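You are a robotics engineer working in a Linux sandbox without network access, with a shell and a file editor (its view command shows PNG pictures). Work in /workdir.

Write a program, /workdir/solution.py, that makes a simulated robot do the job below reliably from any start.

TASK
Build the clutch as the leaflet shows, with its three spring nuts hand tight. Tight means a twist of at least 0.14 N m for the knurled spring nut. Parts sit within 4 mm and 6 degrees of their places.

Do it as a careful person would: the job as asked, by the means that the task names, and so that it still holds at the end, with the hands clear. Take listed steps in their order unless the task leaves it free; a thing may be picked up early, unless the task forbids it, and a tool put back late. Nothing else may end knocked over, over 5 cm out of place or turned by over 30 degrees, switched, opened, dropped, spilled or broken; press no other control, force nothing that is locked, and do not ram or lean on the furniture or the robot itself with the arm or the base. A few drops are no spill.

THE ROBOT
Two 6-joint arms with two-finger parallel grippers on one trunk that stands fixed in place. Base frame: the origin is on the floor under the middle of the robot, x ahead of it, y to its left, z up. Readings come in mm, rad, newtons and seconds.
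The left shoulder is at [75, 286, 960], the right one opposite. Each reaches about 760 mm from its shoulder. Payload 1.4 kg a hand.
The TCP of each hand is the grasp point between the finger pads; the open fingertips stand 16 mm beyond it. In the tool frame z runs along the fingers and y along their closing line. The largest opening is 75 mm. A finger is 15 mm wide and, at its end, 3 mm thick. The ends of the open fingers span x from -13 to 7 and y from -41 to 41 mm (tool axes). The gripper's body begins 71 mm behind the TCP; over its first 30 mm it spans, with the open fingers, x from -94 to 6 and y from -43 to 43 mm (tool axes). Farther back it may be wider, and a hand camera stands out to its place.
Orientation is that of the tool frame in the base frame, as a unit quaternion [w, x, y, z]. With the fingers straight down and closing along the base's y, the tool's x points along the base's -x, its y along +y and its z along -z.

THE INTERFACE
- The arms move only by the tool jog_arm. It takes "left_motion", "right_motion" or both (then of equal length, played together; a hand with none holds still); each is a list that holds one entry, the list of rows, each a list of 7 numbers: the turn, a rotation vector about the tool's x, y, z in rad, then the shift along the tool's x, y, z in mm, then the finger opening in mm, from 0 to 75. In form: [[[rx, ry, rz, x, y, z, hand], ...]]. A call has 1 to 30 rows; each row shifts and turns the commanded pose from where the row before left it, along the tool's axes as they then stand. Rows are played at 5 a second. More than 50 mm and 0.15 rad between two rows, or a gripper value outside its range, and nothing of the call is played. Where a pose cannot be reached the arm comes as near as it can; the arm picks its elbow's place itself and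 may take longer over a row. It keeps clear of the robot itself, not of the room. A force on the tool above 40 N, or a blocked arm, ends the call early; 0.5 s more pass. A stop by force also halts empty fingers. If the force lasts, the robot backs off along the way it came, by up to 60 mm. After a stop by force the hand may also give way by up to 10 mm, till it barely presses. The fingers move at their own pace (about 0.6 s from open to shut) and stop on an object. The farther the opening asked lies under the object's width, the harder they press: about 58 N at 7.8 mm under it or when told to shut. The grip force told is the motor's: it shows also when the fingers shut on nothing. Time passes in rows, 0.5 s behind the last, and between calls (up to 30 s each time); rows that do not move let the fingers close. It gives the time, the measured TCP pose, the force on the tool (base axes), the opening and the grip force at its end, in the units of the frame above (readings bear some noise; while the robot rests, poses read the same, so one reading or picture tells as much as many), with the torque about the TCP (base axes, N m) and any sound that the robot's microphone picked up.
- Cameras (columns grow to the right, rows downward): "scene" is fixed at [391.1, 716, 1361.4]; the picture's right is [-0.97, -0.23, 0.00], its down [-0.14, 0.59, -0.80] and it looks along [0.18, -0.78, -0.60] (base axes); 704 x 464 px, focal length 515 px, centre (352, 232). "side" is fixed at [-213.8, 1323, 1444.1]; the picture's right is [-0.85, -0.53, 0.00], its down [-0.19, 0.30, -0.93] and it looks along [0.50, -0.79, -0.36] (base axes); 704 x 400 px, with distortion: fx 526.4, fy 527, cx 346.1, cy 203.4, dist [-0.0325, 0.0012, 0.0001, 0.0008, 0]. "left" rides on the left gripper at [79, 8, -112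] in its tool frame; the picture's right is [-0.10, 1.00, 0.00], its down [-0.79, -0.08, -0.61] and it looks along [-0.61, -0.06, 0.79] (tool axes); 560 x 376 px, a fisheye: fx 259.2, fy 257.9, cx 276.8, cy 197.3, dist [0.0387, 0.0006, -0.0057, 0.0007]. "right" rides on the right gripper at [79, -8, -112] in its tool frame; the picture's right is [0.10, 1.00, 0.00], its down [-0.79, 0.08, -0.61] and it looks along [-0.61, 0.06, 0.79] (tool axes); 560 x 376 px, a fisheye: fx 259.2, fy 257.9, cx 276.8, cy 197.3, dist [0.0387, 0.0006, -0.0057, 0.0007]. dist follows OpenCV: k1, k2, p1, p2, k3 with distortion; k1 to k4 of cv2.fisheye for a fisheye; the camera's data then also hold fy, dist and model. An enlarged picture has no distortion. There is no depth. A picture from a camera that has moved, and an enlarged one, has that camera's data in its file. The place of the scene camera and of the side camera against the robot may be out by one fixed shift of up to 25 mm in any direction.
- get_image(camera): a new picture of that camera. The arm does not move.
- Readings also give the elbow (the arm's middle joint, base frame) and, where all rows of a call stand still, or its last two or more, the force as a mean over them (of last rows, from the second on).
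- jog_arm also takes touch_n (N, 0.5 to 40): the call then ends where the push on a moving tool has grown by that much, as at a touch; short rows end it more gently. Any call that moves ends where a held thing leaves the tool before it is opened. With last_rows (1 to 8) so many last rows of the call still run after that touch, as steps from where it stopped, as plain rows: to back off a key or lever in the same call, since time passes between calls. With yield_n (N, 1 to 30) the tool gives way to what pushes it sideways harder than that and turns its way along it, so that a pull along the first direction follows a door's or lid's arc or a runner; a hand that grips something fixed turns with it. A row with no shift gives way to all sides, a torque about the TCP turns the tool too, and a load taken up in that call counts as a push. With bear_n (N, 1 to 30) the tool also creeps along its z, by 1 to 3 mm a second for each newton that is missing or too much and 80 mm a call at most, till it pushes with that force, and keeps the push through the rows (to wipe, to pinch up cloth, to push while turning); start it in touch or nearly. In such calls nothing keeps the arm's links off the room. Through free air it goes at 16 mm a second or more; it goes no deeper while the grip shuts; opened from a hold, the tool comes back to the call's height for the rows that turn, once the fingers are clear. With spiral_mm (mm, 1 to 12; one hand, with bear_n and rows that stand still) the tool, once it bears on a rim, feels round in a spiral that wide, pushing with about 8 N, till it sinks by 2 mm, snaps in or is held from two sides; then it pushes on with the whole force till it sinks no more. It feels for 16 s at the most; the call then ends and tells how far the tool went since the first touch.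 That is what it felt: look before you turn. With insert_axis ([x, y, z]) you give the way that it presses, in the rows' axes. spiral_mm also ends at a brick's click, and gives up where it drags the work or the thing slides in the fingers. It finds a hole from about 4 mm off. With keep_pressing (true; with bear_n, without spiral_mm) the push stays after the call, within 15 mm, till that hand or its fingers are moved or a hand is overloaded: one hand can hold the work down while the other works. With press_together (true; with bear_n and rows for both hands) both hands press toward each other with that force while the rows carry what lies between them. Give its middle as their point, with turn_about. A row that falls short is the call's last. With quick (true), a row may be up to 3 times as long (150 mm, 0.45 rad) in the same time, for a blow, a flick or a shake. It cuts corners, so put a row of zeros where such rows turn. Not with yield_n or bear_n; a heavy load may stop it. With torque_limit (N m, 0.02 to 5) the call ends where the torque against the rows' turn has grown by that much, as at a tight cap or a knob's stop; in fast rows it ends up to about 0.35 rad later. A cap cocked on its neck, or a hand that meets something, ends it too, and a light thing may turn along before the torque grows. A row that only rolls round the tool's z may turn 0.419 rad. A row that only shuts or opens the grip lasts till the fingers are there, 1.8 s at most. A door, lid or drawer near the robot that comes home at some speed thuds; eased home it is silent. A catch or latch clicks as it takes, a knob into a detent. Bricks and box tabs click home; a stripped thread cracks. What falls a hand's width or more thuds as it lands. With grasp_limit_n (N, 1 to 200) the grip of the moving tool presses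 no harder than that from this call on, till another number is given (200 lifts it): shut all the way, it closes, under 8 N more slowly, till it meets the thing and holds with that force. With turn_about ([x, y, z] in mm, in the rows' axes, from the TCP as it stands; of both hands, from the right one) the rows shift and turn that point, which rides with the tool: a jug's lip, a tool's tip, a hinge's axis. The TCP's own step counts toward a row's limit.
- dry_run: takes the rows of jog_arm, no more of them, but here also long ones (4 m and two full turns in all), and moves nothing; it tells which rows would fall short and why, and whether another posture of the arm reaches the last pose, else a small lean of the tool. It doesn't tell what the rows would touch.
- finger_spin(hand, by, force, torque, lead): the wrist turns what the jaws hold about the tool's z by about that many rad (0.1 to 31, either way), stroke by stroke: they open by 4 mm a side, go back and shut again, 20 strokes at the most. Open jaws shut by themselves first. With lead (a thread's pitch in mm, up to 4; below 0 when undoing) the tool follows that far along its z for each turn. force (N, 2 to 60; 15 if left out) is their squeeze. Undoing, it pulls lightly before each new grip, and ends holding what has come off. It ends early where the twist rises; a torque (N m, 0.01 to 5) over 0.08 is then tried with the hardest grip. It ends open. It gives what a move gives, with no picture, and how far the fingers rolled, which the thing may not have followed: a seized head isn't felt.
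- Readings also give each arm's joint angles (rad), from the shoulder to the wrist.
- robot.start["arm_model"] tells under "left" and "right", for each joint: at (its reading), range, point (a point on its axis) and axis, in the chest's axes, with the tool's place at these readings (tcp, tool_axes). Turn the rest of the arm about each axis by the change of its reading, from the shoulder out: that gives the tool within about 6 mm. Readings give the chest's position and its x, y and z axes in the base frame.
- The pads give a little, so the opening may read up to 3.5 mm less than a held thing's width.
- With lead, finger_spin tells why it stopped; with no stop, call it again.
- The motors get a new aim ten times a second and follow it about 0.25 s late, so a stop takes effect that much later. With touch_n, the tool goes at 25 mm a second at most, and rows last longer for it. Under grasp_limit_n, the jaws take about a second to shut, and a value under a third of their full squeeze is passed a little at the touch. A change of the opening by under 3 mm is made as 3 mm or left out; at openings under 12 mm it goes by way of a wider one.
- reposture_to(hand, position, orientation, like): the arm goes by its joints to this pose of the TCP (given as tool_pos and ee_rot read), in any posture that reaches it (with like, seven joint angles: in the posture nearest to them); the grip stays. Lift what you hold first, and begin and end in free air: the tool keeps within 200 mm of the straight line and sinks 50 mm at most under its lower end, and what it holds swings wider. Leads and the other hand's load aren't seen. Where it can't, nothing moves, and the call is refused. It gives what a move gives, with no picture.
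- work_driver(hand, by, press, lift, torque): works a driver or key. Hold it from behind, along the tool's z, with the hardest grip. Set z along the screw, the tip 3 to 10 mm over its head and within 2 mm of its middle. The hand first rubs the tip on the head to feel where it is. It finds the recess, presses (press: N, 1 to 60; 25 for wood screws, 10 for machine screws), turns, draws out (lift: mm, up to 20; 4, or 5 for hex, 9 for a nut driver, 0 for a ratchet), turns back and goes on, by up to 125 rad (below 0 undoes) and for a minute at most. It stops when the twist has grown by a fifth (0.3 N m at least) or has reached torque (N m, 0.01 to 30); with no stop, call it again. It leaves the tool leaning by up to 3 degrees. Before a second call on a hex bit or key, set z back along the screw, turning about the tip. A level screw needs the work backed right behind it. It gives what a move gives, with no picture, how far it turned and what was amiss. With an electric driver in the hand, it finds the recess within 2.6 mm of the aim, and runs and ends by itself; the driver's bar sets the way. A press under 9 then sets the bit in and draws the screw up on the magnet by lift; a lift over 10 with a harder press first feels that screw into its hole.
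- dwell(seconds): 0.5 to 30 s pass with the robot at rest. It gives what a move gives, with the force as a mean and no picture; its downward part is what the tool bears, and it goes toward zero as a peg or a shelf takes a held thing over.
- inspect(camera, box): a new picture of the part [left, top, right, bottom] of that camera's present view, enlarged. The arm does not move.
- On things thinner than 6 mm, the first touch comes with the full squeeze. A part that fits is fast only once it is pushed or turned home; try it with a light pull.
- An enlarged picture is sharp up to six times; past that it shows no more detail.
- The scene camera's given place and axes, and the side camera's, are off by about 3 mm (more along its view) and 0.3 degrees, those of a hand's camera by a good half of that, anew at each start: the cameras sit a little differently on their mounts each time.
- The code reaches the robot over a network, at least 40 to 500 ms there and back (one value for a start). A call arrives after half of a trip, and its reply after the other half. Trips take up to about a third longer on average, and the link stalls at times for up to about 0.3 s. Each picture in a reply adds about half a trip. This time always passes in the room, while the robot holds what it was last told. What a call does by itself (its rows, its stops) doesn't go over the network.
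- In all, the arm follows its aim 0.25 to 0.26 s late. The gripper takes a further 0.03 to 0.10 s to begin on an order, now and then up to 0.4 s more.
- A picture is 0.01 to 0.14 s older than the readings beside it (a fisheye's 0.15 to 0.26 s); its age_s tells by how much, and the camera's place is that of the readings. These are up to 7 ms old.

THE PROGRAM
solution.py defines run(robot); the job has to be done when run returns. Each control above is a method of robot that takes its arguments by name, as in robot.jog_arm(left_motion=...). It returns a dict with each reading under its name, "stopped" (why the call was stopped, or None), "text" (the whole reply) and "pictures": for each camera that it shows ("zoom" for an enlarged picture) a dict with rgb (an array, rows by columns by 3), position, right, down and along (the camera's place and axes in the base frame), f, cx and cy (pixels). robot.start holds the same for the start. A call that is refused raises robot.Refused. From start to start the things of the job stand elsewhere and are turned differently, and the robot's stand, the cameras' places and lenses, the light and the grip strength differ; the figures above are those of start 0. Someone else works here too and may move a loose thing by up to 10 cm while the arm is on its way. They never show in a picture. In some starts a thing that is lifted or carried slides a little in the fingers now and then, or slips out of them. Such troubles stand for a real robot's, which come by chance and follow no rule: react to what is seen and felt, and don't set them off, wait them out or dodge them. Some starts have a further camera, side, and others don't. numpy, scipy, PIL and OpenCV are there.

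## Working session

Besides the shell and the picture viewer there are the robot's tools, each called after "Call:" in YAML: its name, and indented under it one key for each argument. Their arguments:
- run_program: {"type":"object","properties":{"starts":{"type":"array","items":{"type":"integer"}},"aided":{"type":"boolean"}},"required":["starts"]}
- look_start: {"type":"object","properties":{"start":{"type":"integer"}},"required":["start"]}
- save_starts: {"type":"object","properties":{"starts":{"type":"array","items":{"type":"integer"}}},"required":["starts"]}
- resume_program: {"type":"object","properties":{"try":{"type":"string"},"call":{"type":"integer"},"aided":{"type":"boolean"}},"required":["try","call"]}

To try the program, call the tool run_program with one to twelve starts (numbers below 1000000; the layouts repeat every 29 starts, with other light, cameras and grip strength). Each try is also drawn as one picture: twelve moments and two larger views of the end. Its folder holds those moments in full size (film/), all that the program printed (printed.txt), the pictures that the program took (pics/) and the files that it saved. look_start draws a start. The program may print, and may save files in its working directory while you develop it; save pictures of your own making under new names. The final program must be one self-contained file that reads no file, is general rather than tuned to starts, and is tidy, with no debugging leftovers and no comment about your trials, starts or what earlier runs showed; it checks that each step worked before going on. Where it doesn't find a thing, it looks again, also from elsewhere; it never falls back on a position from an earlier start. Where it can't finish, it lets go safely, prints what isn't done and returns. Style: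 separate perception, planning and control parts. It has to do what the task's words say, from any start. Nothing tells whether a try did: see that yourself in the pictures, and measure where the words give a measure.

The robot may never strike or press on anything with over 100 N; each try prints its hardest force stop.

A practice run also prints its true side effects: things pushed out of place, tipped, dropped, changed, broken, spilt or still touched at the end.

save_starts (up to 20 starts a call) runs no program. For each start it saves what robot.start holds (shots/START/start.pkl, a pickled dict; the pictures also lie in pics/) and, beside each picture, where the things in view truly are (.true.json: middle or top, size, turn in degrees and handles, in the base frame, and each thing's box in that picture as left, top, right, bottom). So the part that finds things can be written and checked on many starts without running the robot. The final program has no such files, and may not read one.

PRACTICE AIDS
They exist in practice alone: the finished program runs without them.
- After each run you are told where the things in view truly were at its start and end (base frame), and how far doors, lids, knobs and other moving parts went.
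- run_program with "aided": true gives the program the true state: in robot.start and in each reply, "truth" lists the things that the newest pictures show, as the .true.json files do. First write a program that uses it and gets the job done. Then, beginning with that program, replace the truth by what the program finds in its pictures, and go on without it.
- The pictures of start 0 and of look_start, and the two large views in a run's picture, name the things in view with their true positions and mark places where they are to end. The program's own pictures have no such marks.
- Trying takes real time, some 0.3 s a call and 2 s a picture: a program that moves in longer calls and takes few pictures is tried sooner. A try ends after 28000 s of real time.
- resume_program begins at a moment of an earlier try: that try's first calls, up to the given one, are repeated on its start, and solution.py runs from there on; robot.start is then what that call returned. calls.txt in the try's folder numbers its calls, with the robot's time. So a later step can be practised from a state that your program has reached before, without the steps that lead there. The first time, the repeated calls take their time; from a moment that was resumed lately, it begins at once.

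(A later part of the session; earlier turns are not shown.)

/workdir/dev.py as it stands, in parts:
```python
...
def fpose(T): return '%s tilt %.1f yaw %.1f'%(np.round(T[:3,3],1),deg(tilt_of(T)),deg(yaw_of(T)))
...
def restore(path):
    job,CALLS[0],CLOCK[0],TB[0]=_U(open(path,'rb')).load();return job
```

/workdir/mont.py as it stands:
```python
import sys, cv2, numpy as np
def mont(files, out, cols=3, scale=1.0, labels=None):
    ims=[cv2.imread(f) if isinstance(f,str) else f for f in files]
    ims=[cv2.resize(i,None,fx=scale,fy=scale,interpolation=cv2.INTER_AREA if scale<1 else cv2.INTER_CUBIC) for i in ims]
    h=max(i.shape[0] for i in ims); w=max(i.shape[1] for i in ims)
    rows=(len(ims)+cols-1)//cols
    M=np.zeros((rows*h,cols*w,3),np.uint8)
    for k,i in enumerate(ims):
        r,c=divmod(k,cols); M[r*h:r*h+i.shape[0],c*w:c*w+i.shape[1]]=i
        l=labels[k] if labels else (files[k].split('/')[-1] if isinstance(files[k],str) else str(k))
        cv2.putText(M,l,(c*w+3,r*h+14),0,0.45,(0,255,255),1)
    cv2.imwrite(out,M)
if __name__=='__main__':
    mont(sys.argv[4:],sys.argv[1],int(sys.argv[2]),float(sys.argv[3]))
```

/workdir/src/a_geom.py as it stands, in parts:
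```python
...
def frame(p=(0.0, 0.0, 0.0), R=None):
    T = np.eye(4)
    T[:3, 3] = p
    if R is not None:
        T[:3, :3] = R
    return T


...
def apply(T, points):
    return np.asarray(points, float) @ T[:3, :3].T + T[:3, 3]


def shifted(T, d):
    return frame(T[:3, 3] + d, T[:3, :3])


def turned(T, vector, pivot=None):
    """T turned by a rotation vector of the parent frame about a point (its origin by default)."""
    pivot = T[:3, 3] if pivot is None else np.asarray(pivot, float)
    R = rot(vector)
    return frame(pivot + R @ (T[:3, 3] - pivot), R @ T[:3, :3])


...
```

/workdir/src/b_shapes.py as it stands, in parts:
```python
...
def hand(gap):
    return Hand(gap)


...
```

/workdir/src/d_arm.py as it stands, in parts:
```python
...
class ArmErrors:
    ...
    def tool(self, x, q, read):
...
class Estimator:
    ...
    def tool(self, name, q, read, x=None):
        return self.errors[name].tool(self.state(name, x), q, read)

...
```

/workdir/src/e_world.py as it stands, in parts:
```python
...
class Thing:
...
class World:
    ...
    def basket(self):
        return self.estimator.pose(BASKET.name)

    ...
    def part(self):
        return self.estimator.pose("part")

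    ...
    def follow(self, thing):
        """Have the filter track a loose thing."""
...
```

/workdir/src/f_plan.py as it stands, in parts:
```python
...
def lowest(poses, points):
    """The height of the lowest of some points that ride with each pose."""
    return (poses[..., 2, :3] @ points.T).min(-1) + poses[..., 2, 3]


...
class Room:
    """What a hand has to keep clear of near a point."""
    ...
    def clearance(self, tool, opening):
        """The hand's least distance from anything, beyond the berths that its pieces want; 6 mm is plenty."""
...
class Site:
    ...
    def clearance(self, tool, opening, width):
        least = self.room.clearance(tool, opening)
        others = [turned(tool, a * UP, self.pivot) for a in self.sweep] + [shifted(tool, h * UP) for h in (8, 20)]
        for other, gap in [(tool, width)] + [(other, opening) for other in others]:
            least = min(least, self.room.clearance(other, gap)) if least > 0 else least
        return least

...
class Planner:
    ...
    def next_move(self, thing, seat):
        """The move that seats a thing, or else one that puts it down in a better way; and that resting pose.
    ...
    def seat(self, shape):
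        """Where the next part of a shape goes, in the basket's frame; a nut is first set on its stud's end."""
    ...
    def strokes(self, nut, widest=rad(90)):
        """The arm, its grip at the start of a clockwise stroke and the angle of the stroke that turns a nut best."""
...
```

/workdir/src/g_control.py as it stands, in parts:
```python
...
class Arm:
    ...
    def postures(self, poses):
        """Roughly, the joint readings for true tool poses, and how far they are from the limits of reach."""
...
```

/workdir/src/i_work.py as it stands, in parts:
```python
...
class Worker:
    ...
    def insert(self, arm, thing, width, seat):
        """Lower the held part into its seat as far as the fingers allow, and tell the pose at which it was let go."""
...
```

```bash
cd /workdir && sed -n 349,397p runs/029_start125/log.txt | cut -c1-210
```

```text
 550 c363 travel right lag [-1.4  1.8  1.4] [-0.2 -0.2  0.3] r 458
 550 c364 #165 right tray q 0.74 233 innov [ 0.2 -0.2 -0.6] [-0.   0.  -0.1] sur 1
 550 c365 #166 identify_small 0.28 spring cup [ 414.1 -131.   756.3] tilt 8.2 yaw 120.1
 550 c366 #167 right plate q 0.45 215 innov [-0.8 -2.   0.9] [-0. -0. -2.] sur 3
 550 c366 MOVE pressure plate [ 509.3 -227.5  758. ] tilt 0.0 yaw -5.3 right cost 0.30 pitch 40 rest False
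 559 c368 travel right lag [ 2.3 -0.   1.2] [ 0.2 -0.2  0. ] r 452
 559 c369 #168 right plate q 0.53 282 innov [0.9 1.2 0.2] [-0.  -0.1  0.2] sur 0
 562 c371 #169 right plate q 0.54 282 innov [ 0.1 -0.5 -0.1] [-0.  -0.  -0.3] sur 1
 562 c371   settle 0 [ 0.7  0.  -3. ] [ 0.3  0.2 -0.1] -> [ 0.7  0.  -3. ] [ 0.3  0.2 -0.1] press 0.0 
 568 c376   lower 0.7,0.0,-21.0/0 0.6,-0.0,-15.3/-1 -0.5,0.5,-11.3/0 -0.5,-0.8,-6.7/1 -0.3,-0.2,-1.6/1 -0.3,-0.5,-0.5/1 turn [-0.1  0.1 -0. ]
 568 c377 #170 right plate q 0.56 259 innov [ 0.3 -0.3 -0.1] [ 0.1  0.  -0.3] sur 2
 568 c377   settle 0 [-0.  -0.8 -0.5] [-0.   0.1 -0.3] -> [-0.  -0.8 -0.5] [-0.   0.1 -0.3] press 1.2 
 568 c377   TRUTH before grip (array([-1. ,  0.4, -0.4]), 'tilt', 0, 'believed 0', 'z', [758.0, 783.0], 'yaw', -71.0)
 569 c378 grip 15.00 expected 15.50 False
 572 c380 #171 right plate q 0.56 241 innov [ 0.1  0.9 -0.2] [ 0.1 -0.4 -0.6] sur 1
 572 c380 in hand [0.6 0.1 0.1] [ 0.4 -0.1  0.7]
 572 c380 placing [ 0.  0. 55.] tilt 0.0 yaw 0.0 pitch 40 cost 0.14
 580 c382 travel right lag [-5.6 -5.4 -9.3] [-1.4  1.6  0.1] r 580
 580 c383 #172 right basket q 0.64 485 innov [ 0.5 -0.  -0.1] [-0.1  0.   0.1] sur 1
 580 c383 #173 right plate q 0.56 244 innov [-0.   0.   0.1] [ 0. -0. -0.] sur 0
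 580 c384 #174 left basket q 0.64 626 innov [-0.  -0.2 -0. ] [ 0. -0.  0.] sur 1
 580 c384 #175 left plate q 0.57 240 innov [ 0.1  0.4 -0.3] [-0.1 -0.1 -0.2] sur 2
 583 c386   settle 2 [6.7 5.8 0.8] [ 1.4 -1.6  0.2] -> [-0.7 -0.1  1.7] [ 0.1  0.1 -0. ] press -4.5 
 591 c392   lower -0.7,-0.1,-28.1/-4 -1.6,-1.1,-25.8/0 -0.4,-0.4,-17.9/-1 -1.1,-0.0,-12.3/0 -3.3,-2.4,-10.6/5 -2.4,-2.5,-10.7/7 -0.6,-2.2,-10.4/7 turn [-0.5  0.6 -0.2]
 600 c400   settle 8 [ -0.6  -2.2 -11.4] [-0.5  0.6 -0.2] -> [ -2.7  -1.5 -10.6] [ 0.   0.  -0.1] press 26.8 UNSETTLED
 600 c401 #176 right basket q 0.65 475 innov [ 0.3 -1.9 -1.5] [-0.2  0.1 -0.1] sur 16
 600 c401 #177 right plate q 0.50 239 innov [-0.   0.2  0.2] [-0.3  0.4  0. ] sur 24
 600 c402 #178 left basket q 0.57 478 innov [0.  0.  0.3] [-0. -0.  0.] sur 3
 600 c402 #179 left plate q 0.57 237 innov [-0.3  0.2  0.2] [-0.5  0.3 -0.2] sur 20
 600 c402   lined [ -2.2  -3.1 -12. ] [ 0.3 -0.3 -0. ]
 610 c410   settle 8 [ -2.2  -3.1 -12. ] [ 0.3 -0.3 -0. ] -> [ -2.2  -2.1 -11.9] [ 0.1 -0.1  0. ] press 28.0 UNSETTLED
 610 c411 #180 right basket q 0.65 477 innov [ 0.2 -0.6 -0.2] [-0.2  0.1 -0. ] sur 5
 610 c411 #181 right plate q 0.53 244 innov [-0.   0.1  0.1] [-0.2  0.2 -0. ] sur 11
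 610 c411   lined [ -1.9  -2.6 -12.1] [ 0.1 -0.2  0. ]
 619 c419   settle 8 [ -1.9  -2.6 -12.1] [ 0.1 -0.2  0. ] -> [ -2.   -2.7 -12. ] [-0. -0.  0.] press 27.9 UNSETTLED
 619 c420 #182 right basket q 0.65 472 innov [ 0.1  0.1 -0.2] [-0.2  0.   0. ] sur 3
 619 c420 #183 right plate q 0.55 240 innov [0.  0.  0.1] [-0.1  0.2  0.1] sur 7
 619 c420   lined [ -1.9  -2.6 -12. ] [-0.  -0.1 -0. ]
 628 c428   settle 8 [ -1.9  -2.6 -12. ] [-0.  -0.1 -0. ] -> [ -1.6  -3.  -12. ] [0.1 0.  0. ] press 27.9 UNSETTLED
 628 c429 #184 right basket q 0.65 467 innov [-0.2  0.5 -0.2] [-0.2 -0.   0.1] sur 3
 628 c429 #185 right plate q 0.52 245 innov [-0.1  0.   0.1] [-0.1  0.1 -0. ] sur 4
 628 c429   lined [ -1.9  -2.6 -12. ] [ 0.  -0.   0.1]
 638 c437   settle 8 [ -1.9  -2.6 -12. ] [ 0.  -0.   0.1] -> [ -2.3  -2.2 -12.1] [ 0.   0.2 -0.2] press 28.0 UNSETTLED
 638 c438 #186 right basket q 0.65 476 innov [ 0.4 -0.3 -0.1] [-0.1 -0.   0. ] sur 2
 638 c438 #187 right plate q 0.55 244 innov [-0.1 -0.   0.1] [-0.1  0.1 -0. ] sur 3
 638 c438   lined [ -2.   -2.5 -12.2] [ 0.   0.1 -0.2]
 638 c438 TROUBLE the part in the hand cannot be lined up 
 641 c440 #188 right plate q 0.54 245 innov [-0.1 -0.2  0.1] [-0.5 -0.3 -6.2] sur 0
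 649 c442 travel right lag [-6.8  0.1 -7.2] [-0.5  1.8 -0.2] r 453
```

```bash
cd /workdir && sed -n '/^def pressure_shape/,/^def turned/p' src/b_shapes.py; grep -n "false_turns" src/*.py; grep -h "pressure plate\b" runs/029_start125/log.txt | grep -v TROUBLE| cut -c1-150 | head -5; for s in 130 133 136 141 144 129; do echo $s; grep -h -A14 "MOVE pressure" runs/029_start$s/log.txt | grep "MOVE\|before grip\|plate q" | head -4 | cut -c1-130; done; n=$(grep "identify_plate.*pressure" runs/029_start125/log.txt | head -1 | grep -o '#[0-9]*' | tr -d '#'); python3 mont.py tmp/o.png 3 0.8 runs/029_start125/dbg/$(printf %03d $n)_* runs/029_start125/dbg/167_* runs/029_start125/dbg/169_*
```

```text
def pressure_shape():
    s = Shape("pressure plate", KNOB_TOP, 56.0, rad(120))
    s.arc(56.1, PLATE_TOP, 1, 1, 100)
    s.arc(56.1, 0.0, 1, -1, 70)
    s.cylinder(56.1, 0.0, PLATE_TOP, 4)
    for hole in STUDS:
        s.arc(11.33, PLATE_TOP, -1, 1, 30, centre=hole)
        s.arc(11.33, PLATE_TOP - 3, -1, -1, 20, centre=hole)
    for i in range(6):
        a, b = rad(30 + 60 * i), rad(90 + 60 * i)
        face = heading((a + b) / 2)
        s.line(polar(KNOB_RADIUS, a, KNOB_TOP), polar(KNOB_RADIUS, b, KNOB_TOP), face, UP, 3)
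        s.line(polar(KNOB_RADIUS, a, PLATE_TOP), polar(KNOB_RADIUS, b, PLATE_TOP), face, face, 3)
        s.line(polar(KNOB_RADIUS, a, PLATE_TOP), polar(KNOB_RADIUS, a, KNOB_TOP), face, heading(a - np.pi / 6), 3)
    s.solid(0, 56, PLATE_TOP - 3, PLATE_TOP,
            keep=lambda p, margin: np.linalg.norm(p[:, None, :2] - STUDS[:, :2], axis=2).min(1) > 11.13 - margin)
    s.solid(43, 55.9, 0, PLATE_TOP - 3)
    s.solid(0, 6.5, PLATE_TOP, KNOB_TOP)
    return s


def turned_shape(name, profile, solids):
src/b_shapes.py:31:        self.cylinders, self.solids, self.boxes, self.false_turns = [], [], [], []
src/b_shapes.py:153:        return [pose @ frame(R=rot_z(a)) for a in self.false_turns]
src/b_shapes.py:244:    s.false_turns = rad([15, -15])
  20 c20 #12 identify_plate 0.26 pressure plate [372.3 287.1 752.4] tilt 6.0 yaw 31.0
  66 c34 #21 identify_plate 0.70 pressure plate [ 509.5 -226.   758.9] tilt 0.1 yaw -0.1
 550 c366 MOVE pressure plate [ 509.3 -227.5  758. ] tilt 0.0 yaw -5.3 right cost 0.30 pitch 40 rest False
 675 c463 MOVE pressure plate [ 520.4 -241.   758. ] tilt 0.0 yaw 4.7 right cost 0.32 pitch 40 rest False
 919 c673 MOVE pressure plate [ 520.9 -240.7  758. ] tilt 0.0 yaw -1.1 right cost 0.31 pitch 40 rest False
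130
 507 c361 MOVE pressure plate [ 660.5 -222.2  758. ] tilt 0.0 yaw 100.7 right cost 0.84 pitch 45 rest False
 512 c363 #164 right plate q 0.80 283 innov [-4.6  1.9 -0.6] [ 0.1 -0.1  0.2] sur 1
 515 c365 #165 right plate q 0.79 274 innov [-0.1  0.9  0.1] [ 0.  0. -0.] sur 0
 519 c370 #166 right plate q 0.80 253 innov [ 0.1 -0.7 -0.1] [ 0.  0. -0.] sur 0
133
 491 c372 MOVE pressure plate [ 670.  -342.4  758. ] tilt 0.0 yaw 30.0 right cost 1.41 pitch 50 rest False
 495 c374 #161 right plate q 0.80 281 innov [ 0.6 -1.3 -0.4] [-0.2 -0.1  0.2] sur 1
 497 c376 #162 right plate q 0.79 275 innov [-0.3  0.6  0.3] [0.  0.  0.1] sur 1
 503 c382 #163 right plate q 0.77 225 innov [0.1 0.5 0.1] [-0.  -0.1  0. ] sur 1
136
 556 c391 MOVE pressure plate [ 624.2 -318.5  758. ] tilt 0.0 yaw 74.6 right cost 1.45 pitch 50 rest False
 566 c394 #179 right plate q 0.80 285 innov [-0.2  0.2 -0.3] [ 0.1 -0.  -0.1] sur 0
 568 c396 #180 right plate q 0.78 281 innov [-0.   0.6 -0.5] [0.1 0.1 0. ] sur 2
 576 c404 #181 right plate q 0.75 234 innov [0.2 1.3 0.3] [-0.  -0.   0.1] sur 1
141
 548 c363 MOVE pressure plate [ 646.2 -361.4  755. ] tilt 5.2 yaw 56.8 right cost 0.61 pitch 49 rest False
 554 c365 #168 right plate q 0.80 279 innov [ 1.2  1.8 -1.3] [-0.2 -0.3  0.2] sur 1
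 556 c367 #169 right plate q 0.78 283 innov [-0.   0.5  0.2] [ 0.  -0.1 -0.1] sur 1
 564 c374 #170 right plate q 0.79 252 innov [-0.4  0.3  0.1] [ 0.   0.1 -0. ] sur 1
144
 491 c350 MOVE pressure plate [ 618.5 -341.   758. ] tilt 0.0 yaw 30.0 right cost 0.40 pitch 30 rest False
 499 c352 #171 right plate q 0.81 283 innov [-0.6 -0.  -0.4] [-0.  0.  0.] sur 0
 501 c354 #172 right plate q 0.80 275 innov [ 0.1  0.1 -0.4] [-0.   0.1 -0. ] sur 1
 507 c360 #173 right plate q 0.81 248 innov [-0.3 -0.5 -0.4] [-0.   0.1 -0. ] sur 1
129
 540 c358 MOVE pressure plate [ 622.2 -366.2  758. ] tilt 0.0 yaw 101.4 right cost 0.22 pitch 35 rest False
 547 c360 #159 right plate q 0.83 284 innov [-0.   0.1 -0. ] [-0.   0.   0.1] sur 0
 550 c362 #160 right plate q 0.82 277 innov [0.1 0.4 0.3] [-0.  0. -0.] sur 1
 557 c369 #161 right plate q 0.78 252 innov [ 0.3  1.  -0.1] [-0.   0.   0.1] sur 1
```

View /workdir/tmp/o.png

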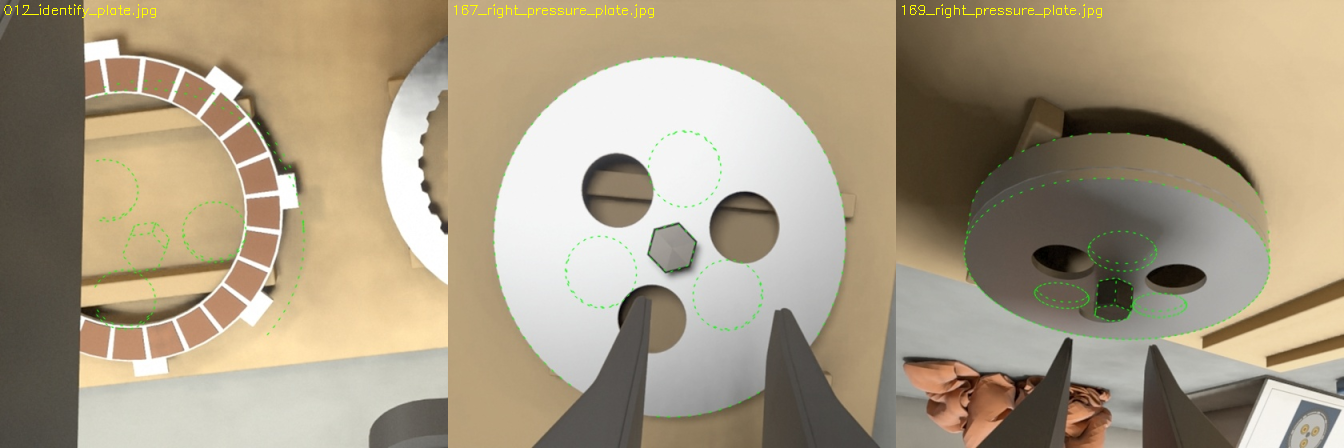

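```bash
cd /workdir && python3 mont.py tmp/o.png 2 0.7 runs/029_start125/dbg/021_* runs/029_start125/dbg/167_*; grep -n -B12 -A3 "lined up" runs/029_start133/log.txt | grep -v "basket\|settle" | cut -c1-170 | head -24;  grep -n "MOVE\|TROUBLE" runs/029_start133/log.txt | cut -c1-150 | sed -n 7,30p
```

```text
381- 618 c479 #185 right plate q 0.79 156 innov [-0.1 -0.  -0. ] [ 0.  0. -0.] sur 0
382- 618 c479   lined [ 7.2 -0.2  0. ] [0.1 0.1 0. ]
385- 627 c488 #187 right plate q 0.80 161 innov [-0. -0. -0.] [ 0.  0. -0.] sur 0
386- 627 c488   lined [8.6 0.3 2.1] [ 0.1 -0.1  0.1]
389- 636 c497 #189 right plate q 0.82 159 innov [-0.1 -0.  -0. ] [ 0.  0. -0.] sur 0
390- 636 c497   lined [ 8.5 -0.7 -0.2] [-0.1 -0.1 -0. ]
391: 636 c497 TROUBLE the part in the hand cannot be lined up 
392- 639 c499 #190 right plate q 0.79 175 innov [-0.1  0.1 -0. ] [ 0.1  0.1 -0.2] sur 0
393- 647 c501 travel right lag [-10.5   4.5 -10.1] [-0.   2.6 -0.6] r 596
394- 647 c502 #191 right tray q 0.77 212 innov [ 0.8 -0.6 -0.9] [-0.2 -0.   0.1] sur 4
--
436- 751 c589 #211 right plate q 0.79 164 innov [-0.1  0.   0.1] [-0.1  0.1 -0. ] sur 2
437- 751 c589   lined [ 8.  -0.6  0.4] [ 0.1 -0.2 -0.3]
440- 760 c598 #213 right plate q 0.77 163 innov [-0.1  0.   0. ] [-0.1  0.1 -0. ] sur 3
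441- 760 c598   lined [ 4.9 -1.2 -2.3] [0.  0.2 0.1]
444- 769 c607 #215 right plate q 0.78 165 innov [-0.1  0.   0.1] [-0.1  0.1 -0. ] sur 2
445- 769 c607   lined [6.7 0.1 1.3] [-0.  -0.3  0.1]
446: 769 c607 TROUBLE the part in the hand cannot be lined up 
447- 773 c609 #216 right plate q 0.77 171 innov [-0.2 -0.  -0. ] [-0.1  0.3  0.1] sur 0
448- 780 c611 travel right lag [-10.    2.7 -12.8] [-0.1  2.4 -0.5] r 598
449- 780 c612 #217 right tray q 0.79 203 innov [ 0.8 -1.8 -0.7] [-0.1 -0.   0. ] sur 4
--
489- 878 c695 #236 right plate q 0.79 183 innov [-0.1 -0.   0. ] [ 0.  0. -0.] sur 1
490- 878 c695   lined [ 7.1 -0.9 -1.5] [ 0.4 -0.  -0.4]
326: 491 c372 MOVE pressure plate [ 670.  -342.4  758. ] tilt 0.0 yaw 30.0 right cost 1.41 pitch 50 rest False
338: 508 c385 TROUBLE the pressure plate cannot be seated as it sits in the hand 
349: 545 c416 MOVE pressure plate [ 661.8 -341.7  758. ] tilt 0.0 yaw -0.3 right cost 0.61 pitch 55 rest False
391: 636 c497 TROUBLE the part in the hand cannot be lined up 
404: 679 c528 MOVE pressure plate [ 661.7 -342.2  758. ] tilt 0.0 yaw 0.2 right cost 0.61 pitch 55 rest False
446: 769 c607 TROUBLE the part in the hand cannot be lined up 
457: 808 c636 MOVE pressure plate [ 663.7 -343.1  758. ] tilt 0.0 yaw -0.2 right cost 0.61 pitch 55 rest False
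499: 896 c713 TROUBLE the part in the hand cannot be lined up 
510: 935 c742 MOVE pressure plate [ 663.  -342.8  758. ] tilt 0.0 yaw -0.1 right cost 0.61 pitch 55 rest False
552:1032 c828 TROUBLE the part in the hand cannot be lined up 
565:1074 c858 MOVE pressure plate [ 660. -342.  758.] tilt 0.0 yaw -0.4 right cost 0.61 pitch 55 rest False
607:1162 c936 TROUBLE the part in the hand cannot be lined up 
618:1200 c965 MOVE pressure plate [ 667.5 -342.9  758. ] tilt 0.0 yaw -0.1 right cost 0.61 pitch 55 rest False
660:1282 c1036 TROUBLE the part in the hand cannot be lined up 
671:1319 c1064 MOVE pressure plate [ 662.4 -342.8  758. ] tilt 0.0 yaw 0.1 right cost 0.61 pitch 55 rest False
718:1390 c1121 MOVE spring cup [ 560.5 -166.6  749. ] tilt 0.0 yaw 0.0 right cost 1.15 pitch 55 rest False
759:1456 c1178 MOVE spring cup [ 502.3 -313.9  749. ] tilt 0.0 yaw 0.0 right cost 1.53 pitch 60 rest False
801:1528 c1240 MOVE spring cup [ 565.5 -318.9  749. ] tilt 0.0 yaw 0.0 right cost 0.99 pitch 45 rest False
838:1585 c1291 MOVE clutch spring [ 451.7 -150.   749. ] tilt 0.0 yaw 83.2 right cost 0.80 pitch 55 rest False
881:1645 c1344 MOVE clutch spring [ 489.5 -221.1  749. ] tilt 0.0 yaw 94.0 right cost 0.76 pitch 50 rest False
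924:1705 c1395 MOVE clutch spring [ 502.2 -359.1  749. ] tilt 0.0 yaw 65.7 right cost 0.61 pitch 45 rest False
975:1772 c1455 MOVE knurled spring nut [ 463.3 -355.   749. ] tilt 0.0 yaw 0.0 right cost 0.76 pitch 55 rest False
1136:2185 c1659 MOVE knurled spring nut [ 535.8 -119.1  750.1] tilt 90.1 yaw 89.3 right cost 1.68 pitch 21 rest False
1303:2598 c1860 MOVE knurled spring nut [ 561.3 -267.   749. ] tilt 0.0 yaw 0.0 right cost 0.70 pitch 45 rest False
```

View /workdir/tmp/o.png

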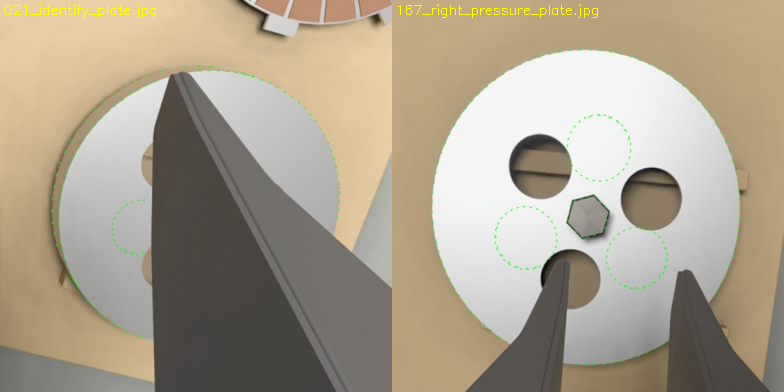

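```bash
cd /workdir && sed -n 362,380p runs/029_start133/log.txt | grep -v " q 0" | cut -c1-200; grep -n -B14 "lined up" runs/029_start136/log.txt | grep -v " q 0" | cut -c1-200 | tail -8; sed -n 334,339p runs/029_start133/log.txt | cut -c1-160; cat runs/029_*/log.txt | grep " travel " | python3 -c "
import sys,re,numpy as np
a=np.array([[float(x) for x in re.findall(r'-?\d+\.?\d*',l.split('lag')[1])] for l in sys.stdin])
print(len(a));print(np.percentile(np.hypot(a[:,0],a[:,1]),[50,90,99,100]),np.percentile(a[:,2],[0,1,10,50,90,99,100]))"
```

```text
 575 c436 travel right lag [ -7.9  -1.7 -13. ] [-1.2  2.3 -0.3] r 627
 585 c446   settle 8 [8.9 1.9 5. ] [ 1.3 -2.3  0.5] -> [5.2 0.  5.7] [-0.1  0.2  0.1] press -10.4 UNSETTLED
 591 c451   lower 5.2,0.0,-24.1/-10 5.5,-0.3,-23.8/-4 4.4,-0.6,-20.2/-0 4.9,-0.4,-10.1/-3 4.8,0.6,-4.9/-2 4.7,-0.1,0.3/-2 turn [-0.2  0.   0.2]
 599 c459   settle 8 [ 4.7 -0.1 -0.7] [-0.2  0.   0.2] -> [7.2 0.4 2. ] [-0.   0.   0.2] press -9.8 UNSETTLED
 599 c461   lined [7.1 0.8 2.9] [-0.  -0.   0.2]
 609 c469   settle 8 [7.1 0.8 2.9] [-0.  -0.   0.2] -> [8.4 0.1 2.2] [-0.1 -0.1  0.2] press -9.9 UNSETTLED
 609 c470   lined [8.5 0.3 2.6] [-0.1 -0.1  0.2]
 618 c478   settle 8 [8.5 0.3 2.6] [-0.1 -0.1  0.2] -> [ 6.7  0.6 -0. ] [0.1 0.2 0.1] press -5.8 UNSETTLED
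392- 626 c445   lined [ 7.6  4.8 -0.3] [-0.2 -0.1 -0. ]
393- 635 c453   settle 8 [ 7.6  4.8 -0.3] [-0.2 -0.1 -0. ] -> [7.3 4.6 0.8] [-0.1 -0.1  0.1] press -2.4 UNSETTLED
396- 635 c454   lined [7.8 4.1 0.9] [-0.1 -0.1  0. ]
397- 644 c462   settle 8 [7.8 4.1 0.9] [-0.1 -0.1  0. ] -> [8.4 3.7 1.4] [0.2 0.1 0.2] press -2.8 UNSETTLED
400- 644 c463   lined [7.8 4.6 1.4] [0.2 0.  0.3]
401- 653 c471   settle 8 [7.8 4.6 1.4] [0.2 0.  0.3] -> [7.5 5.1 0.5] [0.2 0.  0. ] press -5.5 UNSETTLED
404- 653 c472   lined [8.  4.5 0.7] [ 0.2 -0.  -0. ]
405: 653 c472 TROUBLE the part in the hand cannot be lined up 
 503 c382   TRUTH before grip (array([ 1.1,  2. , -0.4]), 'tilt', 0, 'believed 0', 'z', [758.0, 783.0], 'yaw', -90.0)
 505 c383 grip 13.00 expected 15.50 False
 508 c385 #164 right plate q 0.80 219 innov [ 0.2 -0.   0.1] [ 0.1 -0.2  0. ] sur 0
 508 c385 in hand [-0.9  0.2 -0.7] [-0.  -0.1 -0.1]
 508 c385 TROUBLE the pressure plate cannot be seated as it sits in the hand 
 510 c387 #165 right plate q 0.80 219 innov [ 0.1 -0.1 -0. ] [-0.1  0.  -0.4] sur 0
1585
[ 1.94164878  4.95054751  8.72162987 14.58800877] [-15.4   -12.532  -3.86   -0.1     3.      5.      6.8  ]
```

```bash
cd /workdir && cat > tmp/cs.py <<'E'
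import sys;sys.path.insert(0,'/workdir');sys.path.insert(0,'/workdir/src')
import dev;from j_job import *
for s,n,shape in((133,6,PRESSURE),(120,5,LIFTER)):
    job=dev.restore(f'runs/029_start{s}/cp/{n}.pkl');w=job.world;p=job.planner
    t=[t for t in w.loose if t.shape is shape][0];w.follow(t)
    m,rest=p.next_move(t,p.seat(shape))
    print(s,fpose(w.basket),m.cost,'margin',m.arm.postures(m.place.tool)[1],'raised',m.arm.postures(shifted(m.place.tool,60*UP))[1],'clear',Room(w,w.basket[:3,3],but=t).clearance(m.place.tool,m.place.opening),'pitch',deg(np.arccos(-m.place.tool[2,2])),'z',m.place.part[2,3]-740,m.place.cost)
E
python3 tmp/cs.py; grep -n "TROUBLE\|MOVE\|BLOCKED\|GAVE" runs/029_start120/log.txt | cut -c1-150 | sed -n 6,50p
```

```text
133 [625.4  -0.7 740. ] tilt 0.0 yaw -94.4 1.4105996919887092 margin 0.3345034673492069 raised 0.2579302015081434 clear 1.0674133964197443 pitch 49.999983504504705 z 62.00006309292223 1.1427425961080913
120 [667.1  47.8 740. ] tilt 0.0 yaw -81.7 2.4687102118726445 margin 0.13859439929414027 raised 0.10236313250084664 clear 2.113738339568954 pitch 59.9999835584948 z 47.29004767213689 2.061538106114758
285: 383 c285 MOVE clutch lifter [ 557.6 -272.1  749. ] tilt 0.0 yaw 0.0 right cost 2.47 pitch 60 rest False
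297: 401 c299 TROUBLE the clutch lifter cannot be seated as it sits in the hand 
308: 427 c319 MOVE clutch lifter [ 488.5 -282.7  749. ] tilt 0.0 yaw 0.5 right cost 2.46 pitch 60 rest False
361: 532 c418 TROUBLE the right hand has no place to look from 
371: 539 c427 MOVE pressure plate [ 693.7 -320.   754.4] tilt 6.0 yaw 64.9 right cost 1.54 pitch 60 rest False
423: 617 c497 MOVE spring cup [ 484.3 -159.5  749. ] tilt 0.0 yaw -0.0 left cost 1.20 pitch 55 rest False
469: 688 c561 MOVE spring cup [ 450.1 -316.6  749. ] tilt 0.0 yaw -0.0 right cost 2.48 pitch 60 rest False
512: 768 c621 MOVE spring cup [488.  -60.7 754.1] tilt 83.8 yaw 94.4 right cost 1.16 pitch 21 rest False
554: 858 c708 BLOCKED 10.16
571: 901 c752 BLOCKED 9.69
592: 942 c795 BLOCKED 10.13
617: 995 c852 BLOCKED 9.67
638:1025 c885 BLOCKED 30.64
651:1058 c920 BLOCKED 31.67
652:1061 c921 TROUBLE the spring cup does not go in 
666:1085 c939 TROUBLE the spring cup is no longer where it was 
678:1104 c950 MOVE spring cup [ 490.7 -283.7  759.3] tilt 83.1 yaw -15.5 right cost 3.10 pitch 3 rest False
705:1221 c1056 BLOCKED 7.59
722:1264 c1099 BLOCKED 6.60
738:1281 c1114 TROUBLE the spring cup is not in its seat 
951:1571 c1277 GAVE UP no spring cup was found 
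```

```bash
cd /workdir && sed -n 352,370p runs/029_start120/log.txt | cut -c1-190; echo; sed -n 513,556p runs/029_start120/log.txt | grep -v "basket q" | cut -c1-230
```

```text
 528 c412 travel right lag [ 0.4 -2.5 -3. ] [-0.1  0.5  0.2] r 604
 528 c413 #172 left basket q 0.69 881 innov [ 0.1 -0.1 -0. ] [ 0. -0.  0.] sur 0
 528 c414 #173 right basket q 0.69 893 innov [-2.8  4.3  0.2] [ 0.  -0.1  0.2] sur 8
 528 c414 seated ['#174', '#175'] 0.72(43,t1) 0.73(43,t1) [-0.6 -0.1 43. ] tilt 0.9 yaw 139.7
 528 c415   TRUTH seated (array([-0. ,  1. ,  1.7]), 'tilt', 0, 'believed 0', 'z', [783.0, 804.0], 'yaw', -50.0)
 528 c415 CHECKPOINT 6
 532 c416 travel right lag [ 0.5  0.2 -1.8] [-0.1  0.4  0.1] r 525
 532 c417 #176 right tray q 0.73 150 innov [-0.8 -0.3 -1.3] [-0.1  0.  -0.1] sur 3
 532 c418 #177 right plate q 0.79 285 innov [-0.2 -0.1  0.1] [-0.   0.1 -0. ] sur 0
 532 c418 TROUBLE the right hand has no place to look from 
 535 c419 travel right lag [ 0.4  0.4 -2.9] [0.  0.5 0.2] r 521
 535 c420 #178 right tray q 0.76 146 innov [ 0.2 -0.5 -0.1] [-0.  -0.  -0.1] sur 1
 535 c421 #179 right plate q 0.79 283 innov [ 0.  -0.1  0. ] [-0. -0.  0.] sur 0
 537 c422 travel right lag [ 1.7 -2.7  4.1] [-0.  -0.2 -0.2] r 562
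 537 c423 #180 right tray q 0.78 116 innov [ 4.6 -4.   0.9] [-0.  -0.2 -0.5] SLIP 36 sur 4
 537 c424 #181 right plate q 0.80 286 innov [ 0.1  0.1 -0.1] [0. 0. 0.] sur 0
 539 c425 travel right lag [1.7 1.1 4.3] [-0.2 -0.4 -0. ] r 566
 539 c426 #182 right tray q 0.80 128 innov [ 2.9 -6.3  0.5] [-0.1 -0.1 -0.6] sur 27
 539 c427 #183 right plate q 0.79 288 innov [ 0.5 -0.2 -0.2] [ 0.1 -0.  -0. ] sur 1

 773 c622 travel right lag [ 1.2 -0.9  4.4] [ 0.1 -0.2  0. ] r 503
 773 c623 #250 right cup q 0.64 116 innov [-0.3  2.  -4.2] [0.4 0.  0.2] sur 1
 775 c625 #251 right cup q 0.75 142 innov [ 0.4  0.5 -2.6] [0.3 0.  0.1] sur 1
 776 c626   settle 1 [-0.2  1.7  0.3] [ 0.4  0.2 -0.1] -> [0.1 0.9 0. ] [ 0.1  0.  -0. ] press 0.3 
 790 c639   lower 0.1,0.9,-33.4/0 -0.3,0.3,-29.5/1 -0.8,-0.6,-25.8/3 0.1,-1.0,-20.7/2 -0.1,0.1,-16.6/3 0.6,-0.9,-12.0/3 0.3,0.6,-7.6/3 -0.0,-0.2,-4.0/3 1.1,0.8,-1.2/2 0.1,-0.3,-1.0/2 -0.0,-0.2,-1.0/3 -0.0,-0.2,-0.9/3 -0.0,-0.2,-0.
 790 c640 #252 right cup q 0.69 155 innov [ 1.1 -1.3 -2.4] [-0.   0.  -0.3] sur 3
 799 c648   settle 8 [-0.4 -0.4 -1.9] [ 0.   0.2 -0.5] -> [-0.3 -0.  -1.6] [-0.   0.1 -0.1] press 7.8 UNSETTLED
 799 c648   TRUTH before grip (array([ 2.4,  2. , -1.2]), 'tilt', 83, 'believed 83', 'z', [732.0, 770.0], 'yaw', 9.0)
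 800 c649 grip 24.00 expected 25.00 False
 803 c651 #253 right cup q 0.73 139 innov [ 0.5  0.7 -1.4] [ 0.1  0.  -0.3] sur 0
 803 c651 in hand [-0.3  0.3  0.6] [-0.1  0.1  0.4]
 803 c651 placing [ 21.1 -12.7  58.3] tilt 0.0 yaw 160.0 pitch 75 cost 1.05
 811 c653 travel right lag [0.6 0.5 3.3] [-0.3 -0.1 -0.1] r 670
 811 c655 #255 right cup q 0.72 139 innov [0.7 1.2 0.3] [ 0.   0.1 -0. ] sur 0
 811 c656 #257 left cup q 0.76 91 innov [0.8 1.  0.4] [-0.1  0.1 -0. ] sur 3
 817 c660   settle 4 [ -3.9  -0.9 -16. ] [0.3 0.3 0.1] -> [0.  0.1 0.9] [-0.1  0.   0.1] press -2.4 
 817 c662 #259 right cup q 0.76 139 innov [-0.1 -0.2 -0. ] [0.1 0.  0. ] sur 0
 817 c663 #261 left cup q 0.75 91 innov [ 0.1 -0.1  0.3] [0.  0.1 0. ] sur 3
 817 c663   lined [-0.6  0.9  1.1] [-0.1  0.1  0.1]
 824 c669   settle 6 [-0.6  0.9  1.1] [-0.1  0.1  0.1] -> [-0.2  0.2  1.8] [0. 0. 0.] press -9.8 
 824 c671 #263 right cup q 0.76 136 innov [-0.1 -0.3 -0.1] [0. 0. 0.] sur 0
 824 c671   lined [-0.5  1.1  2.8] [-0.   0.   0.1]
 828 c674   settle 3 [-0.5  1.1  2.8] [-0.   0.   0.1] -> [ 0.3  0.2 -1.3] [ 0. -0.  0.] press -8.1 
 828 c676 #265 right cup q 0.75 139 innov [-0.1 -0.2 -0.1] [ 0.  0. -0.] sur 0
 828 c676   lined [-0.4  1.  -1.5] [ 0.  -0.   0.1]
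 832 c679   settle 3 [-0.4  1.  -1.5] [ 0.  -0.   0.1] -> [-0.   0.4 -1. ] [-0.1  0.2  0. ] press -3.7 
 832 c681 #267 right cup q 0.75 139 innov [-0.1 -0.2 -0.1] [0. 0. 0.] sur 0
 832 c681   lined [-0.6  0.9 -1.4] [-0.1  0.2  0.1]
 837 c685   settle 4 [-0.6  0.9 -1.4] [-0.1  0.2  0.1] -> [-0.3 -0.3 -1.1] [-0. -0. -0.] press -3.9 
 837 c687 #269 right cup q 0.76 139 innov [-0.1 -0.2 -0.1] [ 0.  0. -0.] sur 0
 837 c687   lined [-0.7  0.7 -1.1] [-0.  -0.   0.1]
 858 c707   lower -0.7,0.7,-39.3/-4 -0.4,0.8,-39.1/-1 0.2,0.4,-36.3/-1 0.4,0.5,-31.9/-2 0.1,-0.5,-30.9/-0 0.5,-0.4,-25.4/-3 -0.1,-1.4,-23.2/-2 -0.2,-0.6,-21.2/-1 0.1,-1.0,-19.3/0 0.4,-1.3,-15.3/-1 0.2,0.4,-11.3/-2 -0.3,0.1,-10.3/-
 858 c708   TRUTH lowered (array([ 2. , -0.2,  1.5]), 'tilt', 0, 'believed 0', 'z', [810.0, 832.0], 'yaw', 21.0)
 858 c708 BLOCKED 10.16
 866 c713   settle 4 [ 5.1  3.4 -4. ] [ 1.1 -2.1  0.7] -> [-0.3 -0.2  0.5] [-0.1  0.1  0. ] press -4.0 
```

```bash
cd /workdir && sed -n 678,745p runs/029_start120/log.txt | grep -v "basket q\|settle\|cup q" | cut -c1-170 | head -40; grep "^ 858 c707" runs/029_start120/log.txt | cut -c200-; grep "seated \[" runs/029_start120/log.txt | tail -3 | cut -c1-100
```

```text
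1104 c950 MOVE spring cup [ 490.7 -283.7  759.3] tilt 83.1 yaw -15.5 right cost 3.10 pitch 3 rest False
1110 c951 travel right lag [0.3 1.4 1.7] [-0.  -0.2  0.3] r 456
1176 c1015   lower 0.7,0.5,-25.5/-2 -0.3,0.8,-22.3/-0 -1.1,1.0,-17.8/0 -0.8,0.3,-13.5/0 1.2,-0.0,-8.3/-1 1.1,0.2,-3.2/-1 0.6,-0.1,-2.8/2 0.4,-0.3,-2.7/4 0.4,-0.3,-2.7/4 0
1184 c1024   TRUTH before grip (array([ 2.3,  2.5, -0.2]), 'tilt', 83, 'believed 83', 'z', [743.0, 778.0], 'yaw', -84.0)
1186 c1025 grip 25.00 expected 25.00 False
1188 c1027 in hand [ 1.7 -0.   0.7] [ 0.   0.6 -0.1]
1188 c1027 placing [ 21.1 -12.7  61.7] tilt 0.0 yaw 100.0 pitch 81 cost 1.28
1191 c1028 travel left lag [ 1.6 -0.7  0.8] [ 0.1 -0.5  0.3] r 574
1199 c1030 travel right lag [-1.1  0.1 -0.5] [-0.3  0.4  0.3] r 662
1202 c1038   lined [-0.3  0.6 -0.6] [ 0.1  0.1 -0. ]
1221 c1055   lower -0.3,0.6,-35.4/1 -0.2,1.0,-32.2/1 0.3,0.2,-27.4/-1 0.5,-0.1,-26.2/1 0.2,-0.0,-22.3/-0 0.5,0.3,-18.0/-2 0.1,-0.1,-15.6/-1 -0.1,-0.6,-14.1/0 0.3,-0.1,-9.
1221 c1056   TRUTH lowered (array([0.2, 1.6, 0.6]), 'tilt', 0, 'believed 0', 'z', [810.0, 832.0], 'yaw', 1.0)
1221 c1056 BLOCKED 7.59
1229 c1064   lined [0.6 0.  5.4] [-2.8 -5.9  0.5]
1240 c1074   lined [-1.   1.3  1.3] [ 0.  -0.3  0.3]
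1242 c1078   lined [ 0.  -0.   0.5] [ 0.  -0.1 -0.1]
1264 c1098   lower 0.0,-0.0,-34.3/-7 -0.3,-0.2,-34.8/-4 -0.7,-0.1,-35.2/-0 -0.3,-0.2,-32.9/0 0.7,0.0,-28.8/-1 0.3,-0.1,-27.9/1 0.3,0.5,-24.6/1 0.5,0.0,-19.6/-1 -0.2,-0.4,
1264 c1099   TRUTH lowered (array([1.1, 0.3, 1.6]), 'tilt', 1, 'believed 0', 'z', [809.0, 832.0], 'yaw', 8.0)
1264 c1099 BLOCKED 6.60
1268 c1100 !! jog_arm stopped in row 9 (right hand): the held thing left the tool; the commanded pose is now the measured one
1268 c1100   gap 25.00 0.00
1276 c1105 travel right lag [0.2 1.6 1.9] [ 0.  -0.4  0.3] r 606
1276 c1107 seated ['#351', '#352'] 0.35(49,t2) 0.26(91,t3) [ 20.2 -10.2  49. ] tilt 2.2 yaw 100.4
1279 c1108 travel right lag [-0.   1.3  2.1] [-0.  -0.5 -0.2] r 605
1279 c1110 seated ['#355', '#356'] 0.34(49,t3) 0.19(91,t2) [ 19.8 -11.4  48.5] tilt 3.1 yaw 100.5
1281 c1111 travel right lag [-0.6 -1.4 -1.4] [-0.1  0.1  0.2] r 605
1281 c1113 seated ['#359', '#360'] 0.35(49,t2) 0.24(92,t2) [ 20.4 -10.   49.4] tilt 2.1 yaw 100.5
1281 c1114   TRUTH seated (array([ 1.5, -2.3, 18.5]), 'tilt', 16, 'believed 0', 'z', [803.0, 833.0], 'yaw', 25.0)
1281 c1114 TROUBLE the spring cup is not in its seat 
1281 c1114 search ['spring cup'] [667.  47. 740.]
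1287 c1115 travel right lag [-0.1 -0.6  0. ] [-0.2 -0.  -0.1] r 250
1289 c1116 travel left lag [ 1.8 -1.9 -0.1] [ 0.3 -0.5  0.1] r 557
1289 c1118 search ['spring cup'] [667.  47. 740.]
1292 c1119 travel left lag [ 2.3 -1.2  2.4] [ 0.1 -0.6  0.1] r 558
2,0.4,-11.3/-2 -0.3,0.1,-10.3/-0 -0.1,-1.9,-9.7/2 -1.1,-0.0,-9.7/5 -0.7,-0.7,-9.8/6 -0.7,-0.4,-9.9/6 -0.8,-0.3,-9.9/6 -0.7,-0.3,-10.0/6 -0.5,-0.4,-10.0/6 0.3,0.1,-10.3/6 0.4,0.1,-10.2/6 turn [-0.1  0.2  0.2]
1276 c1107 seated ['#351', '#352'] 0.35(49,t2) 0.26(91,t3) [ 20.2 -10.2  49. ] tilt 2.2 yaw 100.4
1279 c1110 seated ['#355', '#356'] 0.34(49,t3) 0.19(91,t2) [ 19.8 -11.4  48.5] tilt 3.1 yaw 100.5
1281 c1113 seated ['#359', '#360'] 0.35(49,t2) 0.24(92,t2) [ 20.4 -10.   49.4] tilt 2.1 yaw 100.5
```

```bash
cd /workdir && grep -B4 "BLOCKED" runs/029_start144/log.txt | grep "lined\|TRUTH\|BLOCK\|lower" | sed 's/lower .* \(\S* \S* \S* \S*\) turn/lower .. \1 turn/' | cut -c1-170; grep -h "TRUTH lowered" runs/029_start1*/log.txt | python3 -c "
import sys,re,numpy as np
a=np.array([[float(x) for x in re.findall(r'-?\d+\.?\d*',l.split('array')[1].split(')')[0])] for l in sys.stdin if 'array' in l])
a=a[np.abs(a).max(1)<6];print(len(a),a.mean(0),a.std(0))"; grep -c BLOCKED runs/029_*/log.txt runs/026_*/log.txt | tr '\n' ' ' | sed 's/runs.//g;s/.log.txt//g'
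```

```text
1769 c1167   lined [-0.1  0.2  0.3] [-0.1 -0.1  0. ]
1782 c1179   lower .. -0.9,-0.8,-3.9/7 -1.1,-0.7,-4.0/7 -0.9,-0.5,-3.9/7 -0.9,-0.7,-4.0/7 turn [-0.   0.1  0. ]
1782 c1180   TRUTH lowered (array([33.2, 23.1, -8.8]), 'tilt', 0, 'believed 0', 'z', [822.0, 835.0], 'yaw', -50.0)
1782 c1180 BLOCKED 4.03
1796 c1197   lined [0.4 0.1 1.2] [-0.1 -0.2  0.4]
1809 c1208   lower .. -1.1,-0.7,-4.3/7 -1.1,-0.5,-4.2/7 -0.8,-0.9,-4.3/7 -1.5,0.5,-4.4/7 turn [-0.2  0.3  0.1]
1809 c1209   TRUTH lowered (array([32.6, 24.3, -9.1]), 'tilt', 0, 'believed 0', 'z', [822.0, 835.0], 'yaw', -50.0)
1809 c1209 BLOCKED 4.36
1820 c1222   lined [ 0.2 -0.1  1.6] [ 0.3 -0.3 -0. ]
1832 c1233   lower .. -0.7,-0.8,-4.6/7 -1.1,-0.4,-4.7/7 -0.8,-0.5,-4.6/7 -0.7,-0.5,-4.5/7 turn [-0.  0. -0.]
1832 c1234   TRUTH lowered (array([32.9, 22.5, -9.3]), 'tilt', 0, 'believed 0', 'z', [822.0, 835.0], 'yaw', -50.0)
1832 c1234 BLOCKED 4.51
1840 c1244   lined [ 0.4 -0.2  1.1] [ 0.1 -0.1 -0.2]
1853 c1256   lower .. -1.2,-0.4,-4.0/7 -0.8,-0.7,-4.0/7 -0.6,-1.1,-3.9/7 -1.1,-0.2,-4.2/7 turn [-0.2  0.3  0.2]
1853 c1257   TRUTH lowered (array([33.6, 24.4, -8.9]), 'tilt', 0, 'believed 0', 'z', [822.0, 835.0], 'yaw', -50.0)
1853 c1257 BLOCKED 4.17
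1868 c1274   lined [ 0.2 -0.3  0. ] [-0.  0.  0.]
1881 c1285   lower .. -0.5,-0.1,-4.5/7 -0.5,-0.2,-4.6/7 -0.5,-0.2,-4.6/7 -0.5,-0.1,-4.6/7 turn [0.  0.  0.1]
1881 c1286   TRUTH lowered (array([32.5, 22. , -9.4]), 'tilt', 0, 'believed 0', 'z', [822.0, 835.0], 'yaw', -50.0)
1881 c1286 BLOCKED 4.60
156 [0.17692308 0.11089744 0.3974359 ] [0.56077398 0.60949472 0.57243841]
029_start116:0 029_start117:0 029_start120:8 029_start125:3 029_start129:0 029_start130:0 029_start133:1 029_start136:1 029_start141:0 029_start144:5 029_start906:0 029_start907:0 026_start116:0 026_start120:0 026_start121:1 026_start122:0 026_start125:0 026_start126:0 026_start127:0 026_start130:3 026_start133:1 026_start135:3 026_start140:0 026_start141:0 
```

```bash
cd /workdir && cat > tmp/st.py <<'E'
import sys;sys.path.insert(0,'/workdir');sys.path.insert(0,'/workdir/src')
import dev;from j_job import *
import glob
for path in sys.argv[1:]:
    job=dev.restore(path);w=job.world;p=job.planner
    nut=Thing(NUT,w.basket@p.seat(NUT))
    arm,grip,stroke=p.strokes(nut)
    pose=frame([*nut.pose[:2,3],TABLE_Z+NUT_SEAT]);room=Room(w,pose[:3,3])
    print(path[5:],arm.name,'pitch %.0f stroke %.0f'%(deg(np.arccos(-grip[2,2])),deg(stroke)),'grip z %.1f tips %.1f'%(apply(grip,PAD)[2],lowest(pose@grip,hand(28).corners[:2].reshape(-1,3))-TABLE_Z),end=' ')
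    print([round(min(room.clearance(shifted(turned(pose@grip,-a*UP,pose[:3,3]),dz*UP),28) for a in np.linspace(0,stroke,10)),1) for dz in(4,0,-3,-5,-8)])
E
python3 tmp/st.py runs/029_start117/cp/1[345].pkl runs/029_start1{25,30,33,41,44}/cp/15.pkl; grep -n "  stroke" runs/029_start117/log.txt | tail -12 | cut -c1-100
```

```text
029_start117/cp/13.pkl right pitch 45 stroke 90 grip z 6.4 tips 81.5 [4.7, np.float64(2.4), 1.4, 1.1, 0.3]
029_start117/cp/14.pkl left pitch 55 stroke 60 grip z 6.5 tips 81.6 [np.float64(4.4), 2.5, 0.0, -1.6, -3.7]
029_start117/cp/15.pkl right pitch 50 stroke 90 grip z 6.5 tips 81.5 [4.6, np.float64(2.2), 0.6, -0.0, -2.3]
029_start125/cp/15.pkl left pitch 20 stroke 90 grip z 6.4 tips 82.3 [5.9, np.float64(3.2), 2.7, 2.0, 1.0]
029_start130/cp/15.pkl left pitch 15 stroke 90 grip z 6.4 tips 82.7 [6.0, 5.4, np.float64(3.7), 3.4, 2.1]
029_start133/cp/15.pkl right pitch 70 stroke 90 grip z 6.7 tips 82.2 [5.0, 2.3, np.float64(0.4), 0.3, 0.1]
029_start141/cp/15.pkl right pitch 55 stroke 40 grip z 6.5 tips 81.6 [3.8, 2.1, 0.0, -1.6, -3.7]
029_start144/cp/15.pkl right pitch 25 stroke 90 grip z 6.4 tips 82.1 [5.4, np.float64(2.3), 0.8, -0.4, np.float64(-1.3)]
1069:2243 c1192   stroke 1305 [-0.   0.4  0.2] [-0.2  0.1  0.2]
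1071:2251 c1193   stroke 1392 [ 0.3 -0.2  1. ] [ 0.1 -0.1  0.3]
1073:2258 c1194   stroke 1479 [0.4 0.1 1. ] [0.  0.1 0.2]
1075:2266 c1195   stroke 1566 [ 1.1 -0.   0.7] [0.2 0.2 0.4]
1077:2273 c1196   stroke 1653 [ 0.1 -0.5  1. ] [-0.1 -0.   0.3]
1079:2281 c1197   stroke 1740 [0.2 0.9 0.5] [0.2 0.1 0.2]
1081:2288 c1198   stroke 1827 [-0.1 -0.4  0.8] [ 0.1 -0.   0.4]
1083:2295 c1199   stroke 1914 [0.5 1.  1.3] [0.2 0.  0.3]
1085:2303 c1200   stroke 2001 [-0.7  0.7  1.5] [-0.1  0.   0.3]
1087:2310 c1201   stroke 2088 [ 3.3 10.5  8.3] [ 3.7 -3.1  5.2]
1089:2322 c1205   stroke 2175 [ -8.7 -11.2 -16.1] [-5.9  5.7 -5.3]
1091:2332 c1208   stroke 2262 [ 0.3 -1.8 -2.1] [-0.   0.2  0.3]
```

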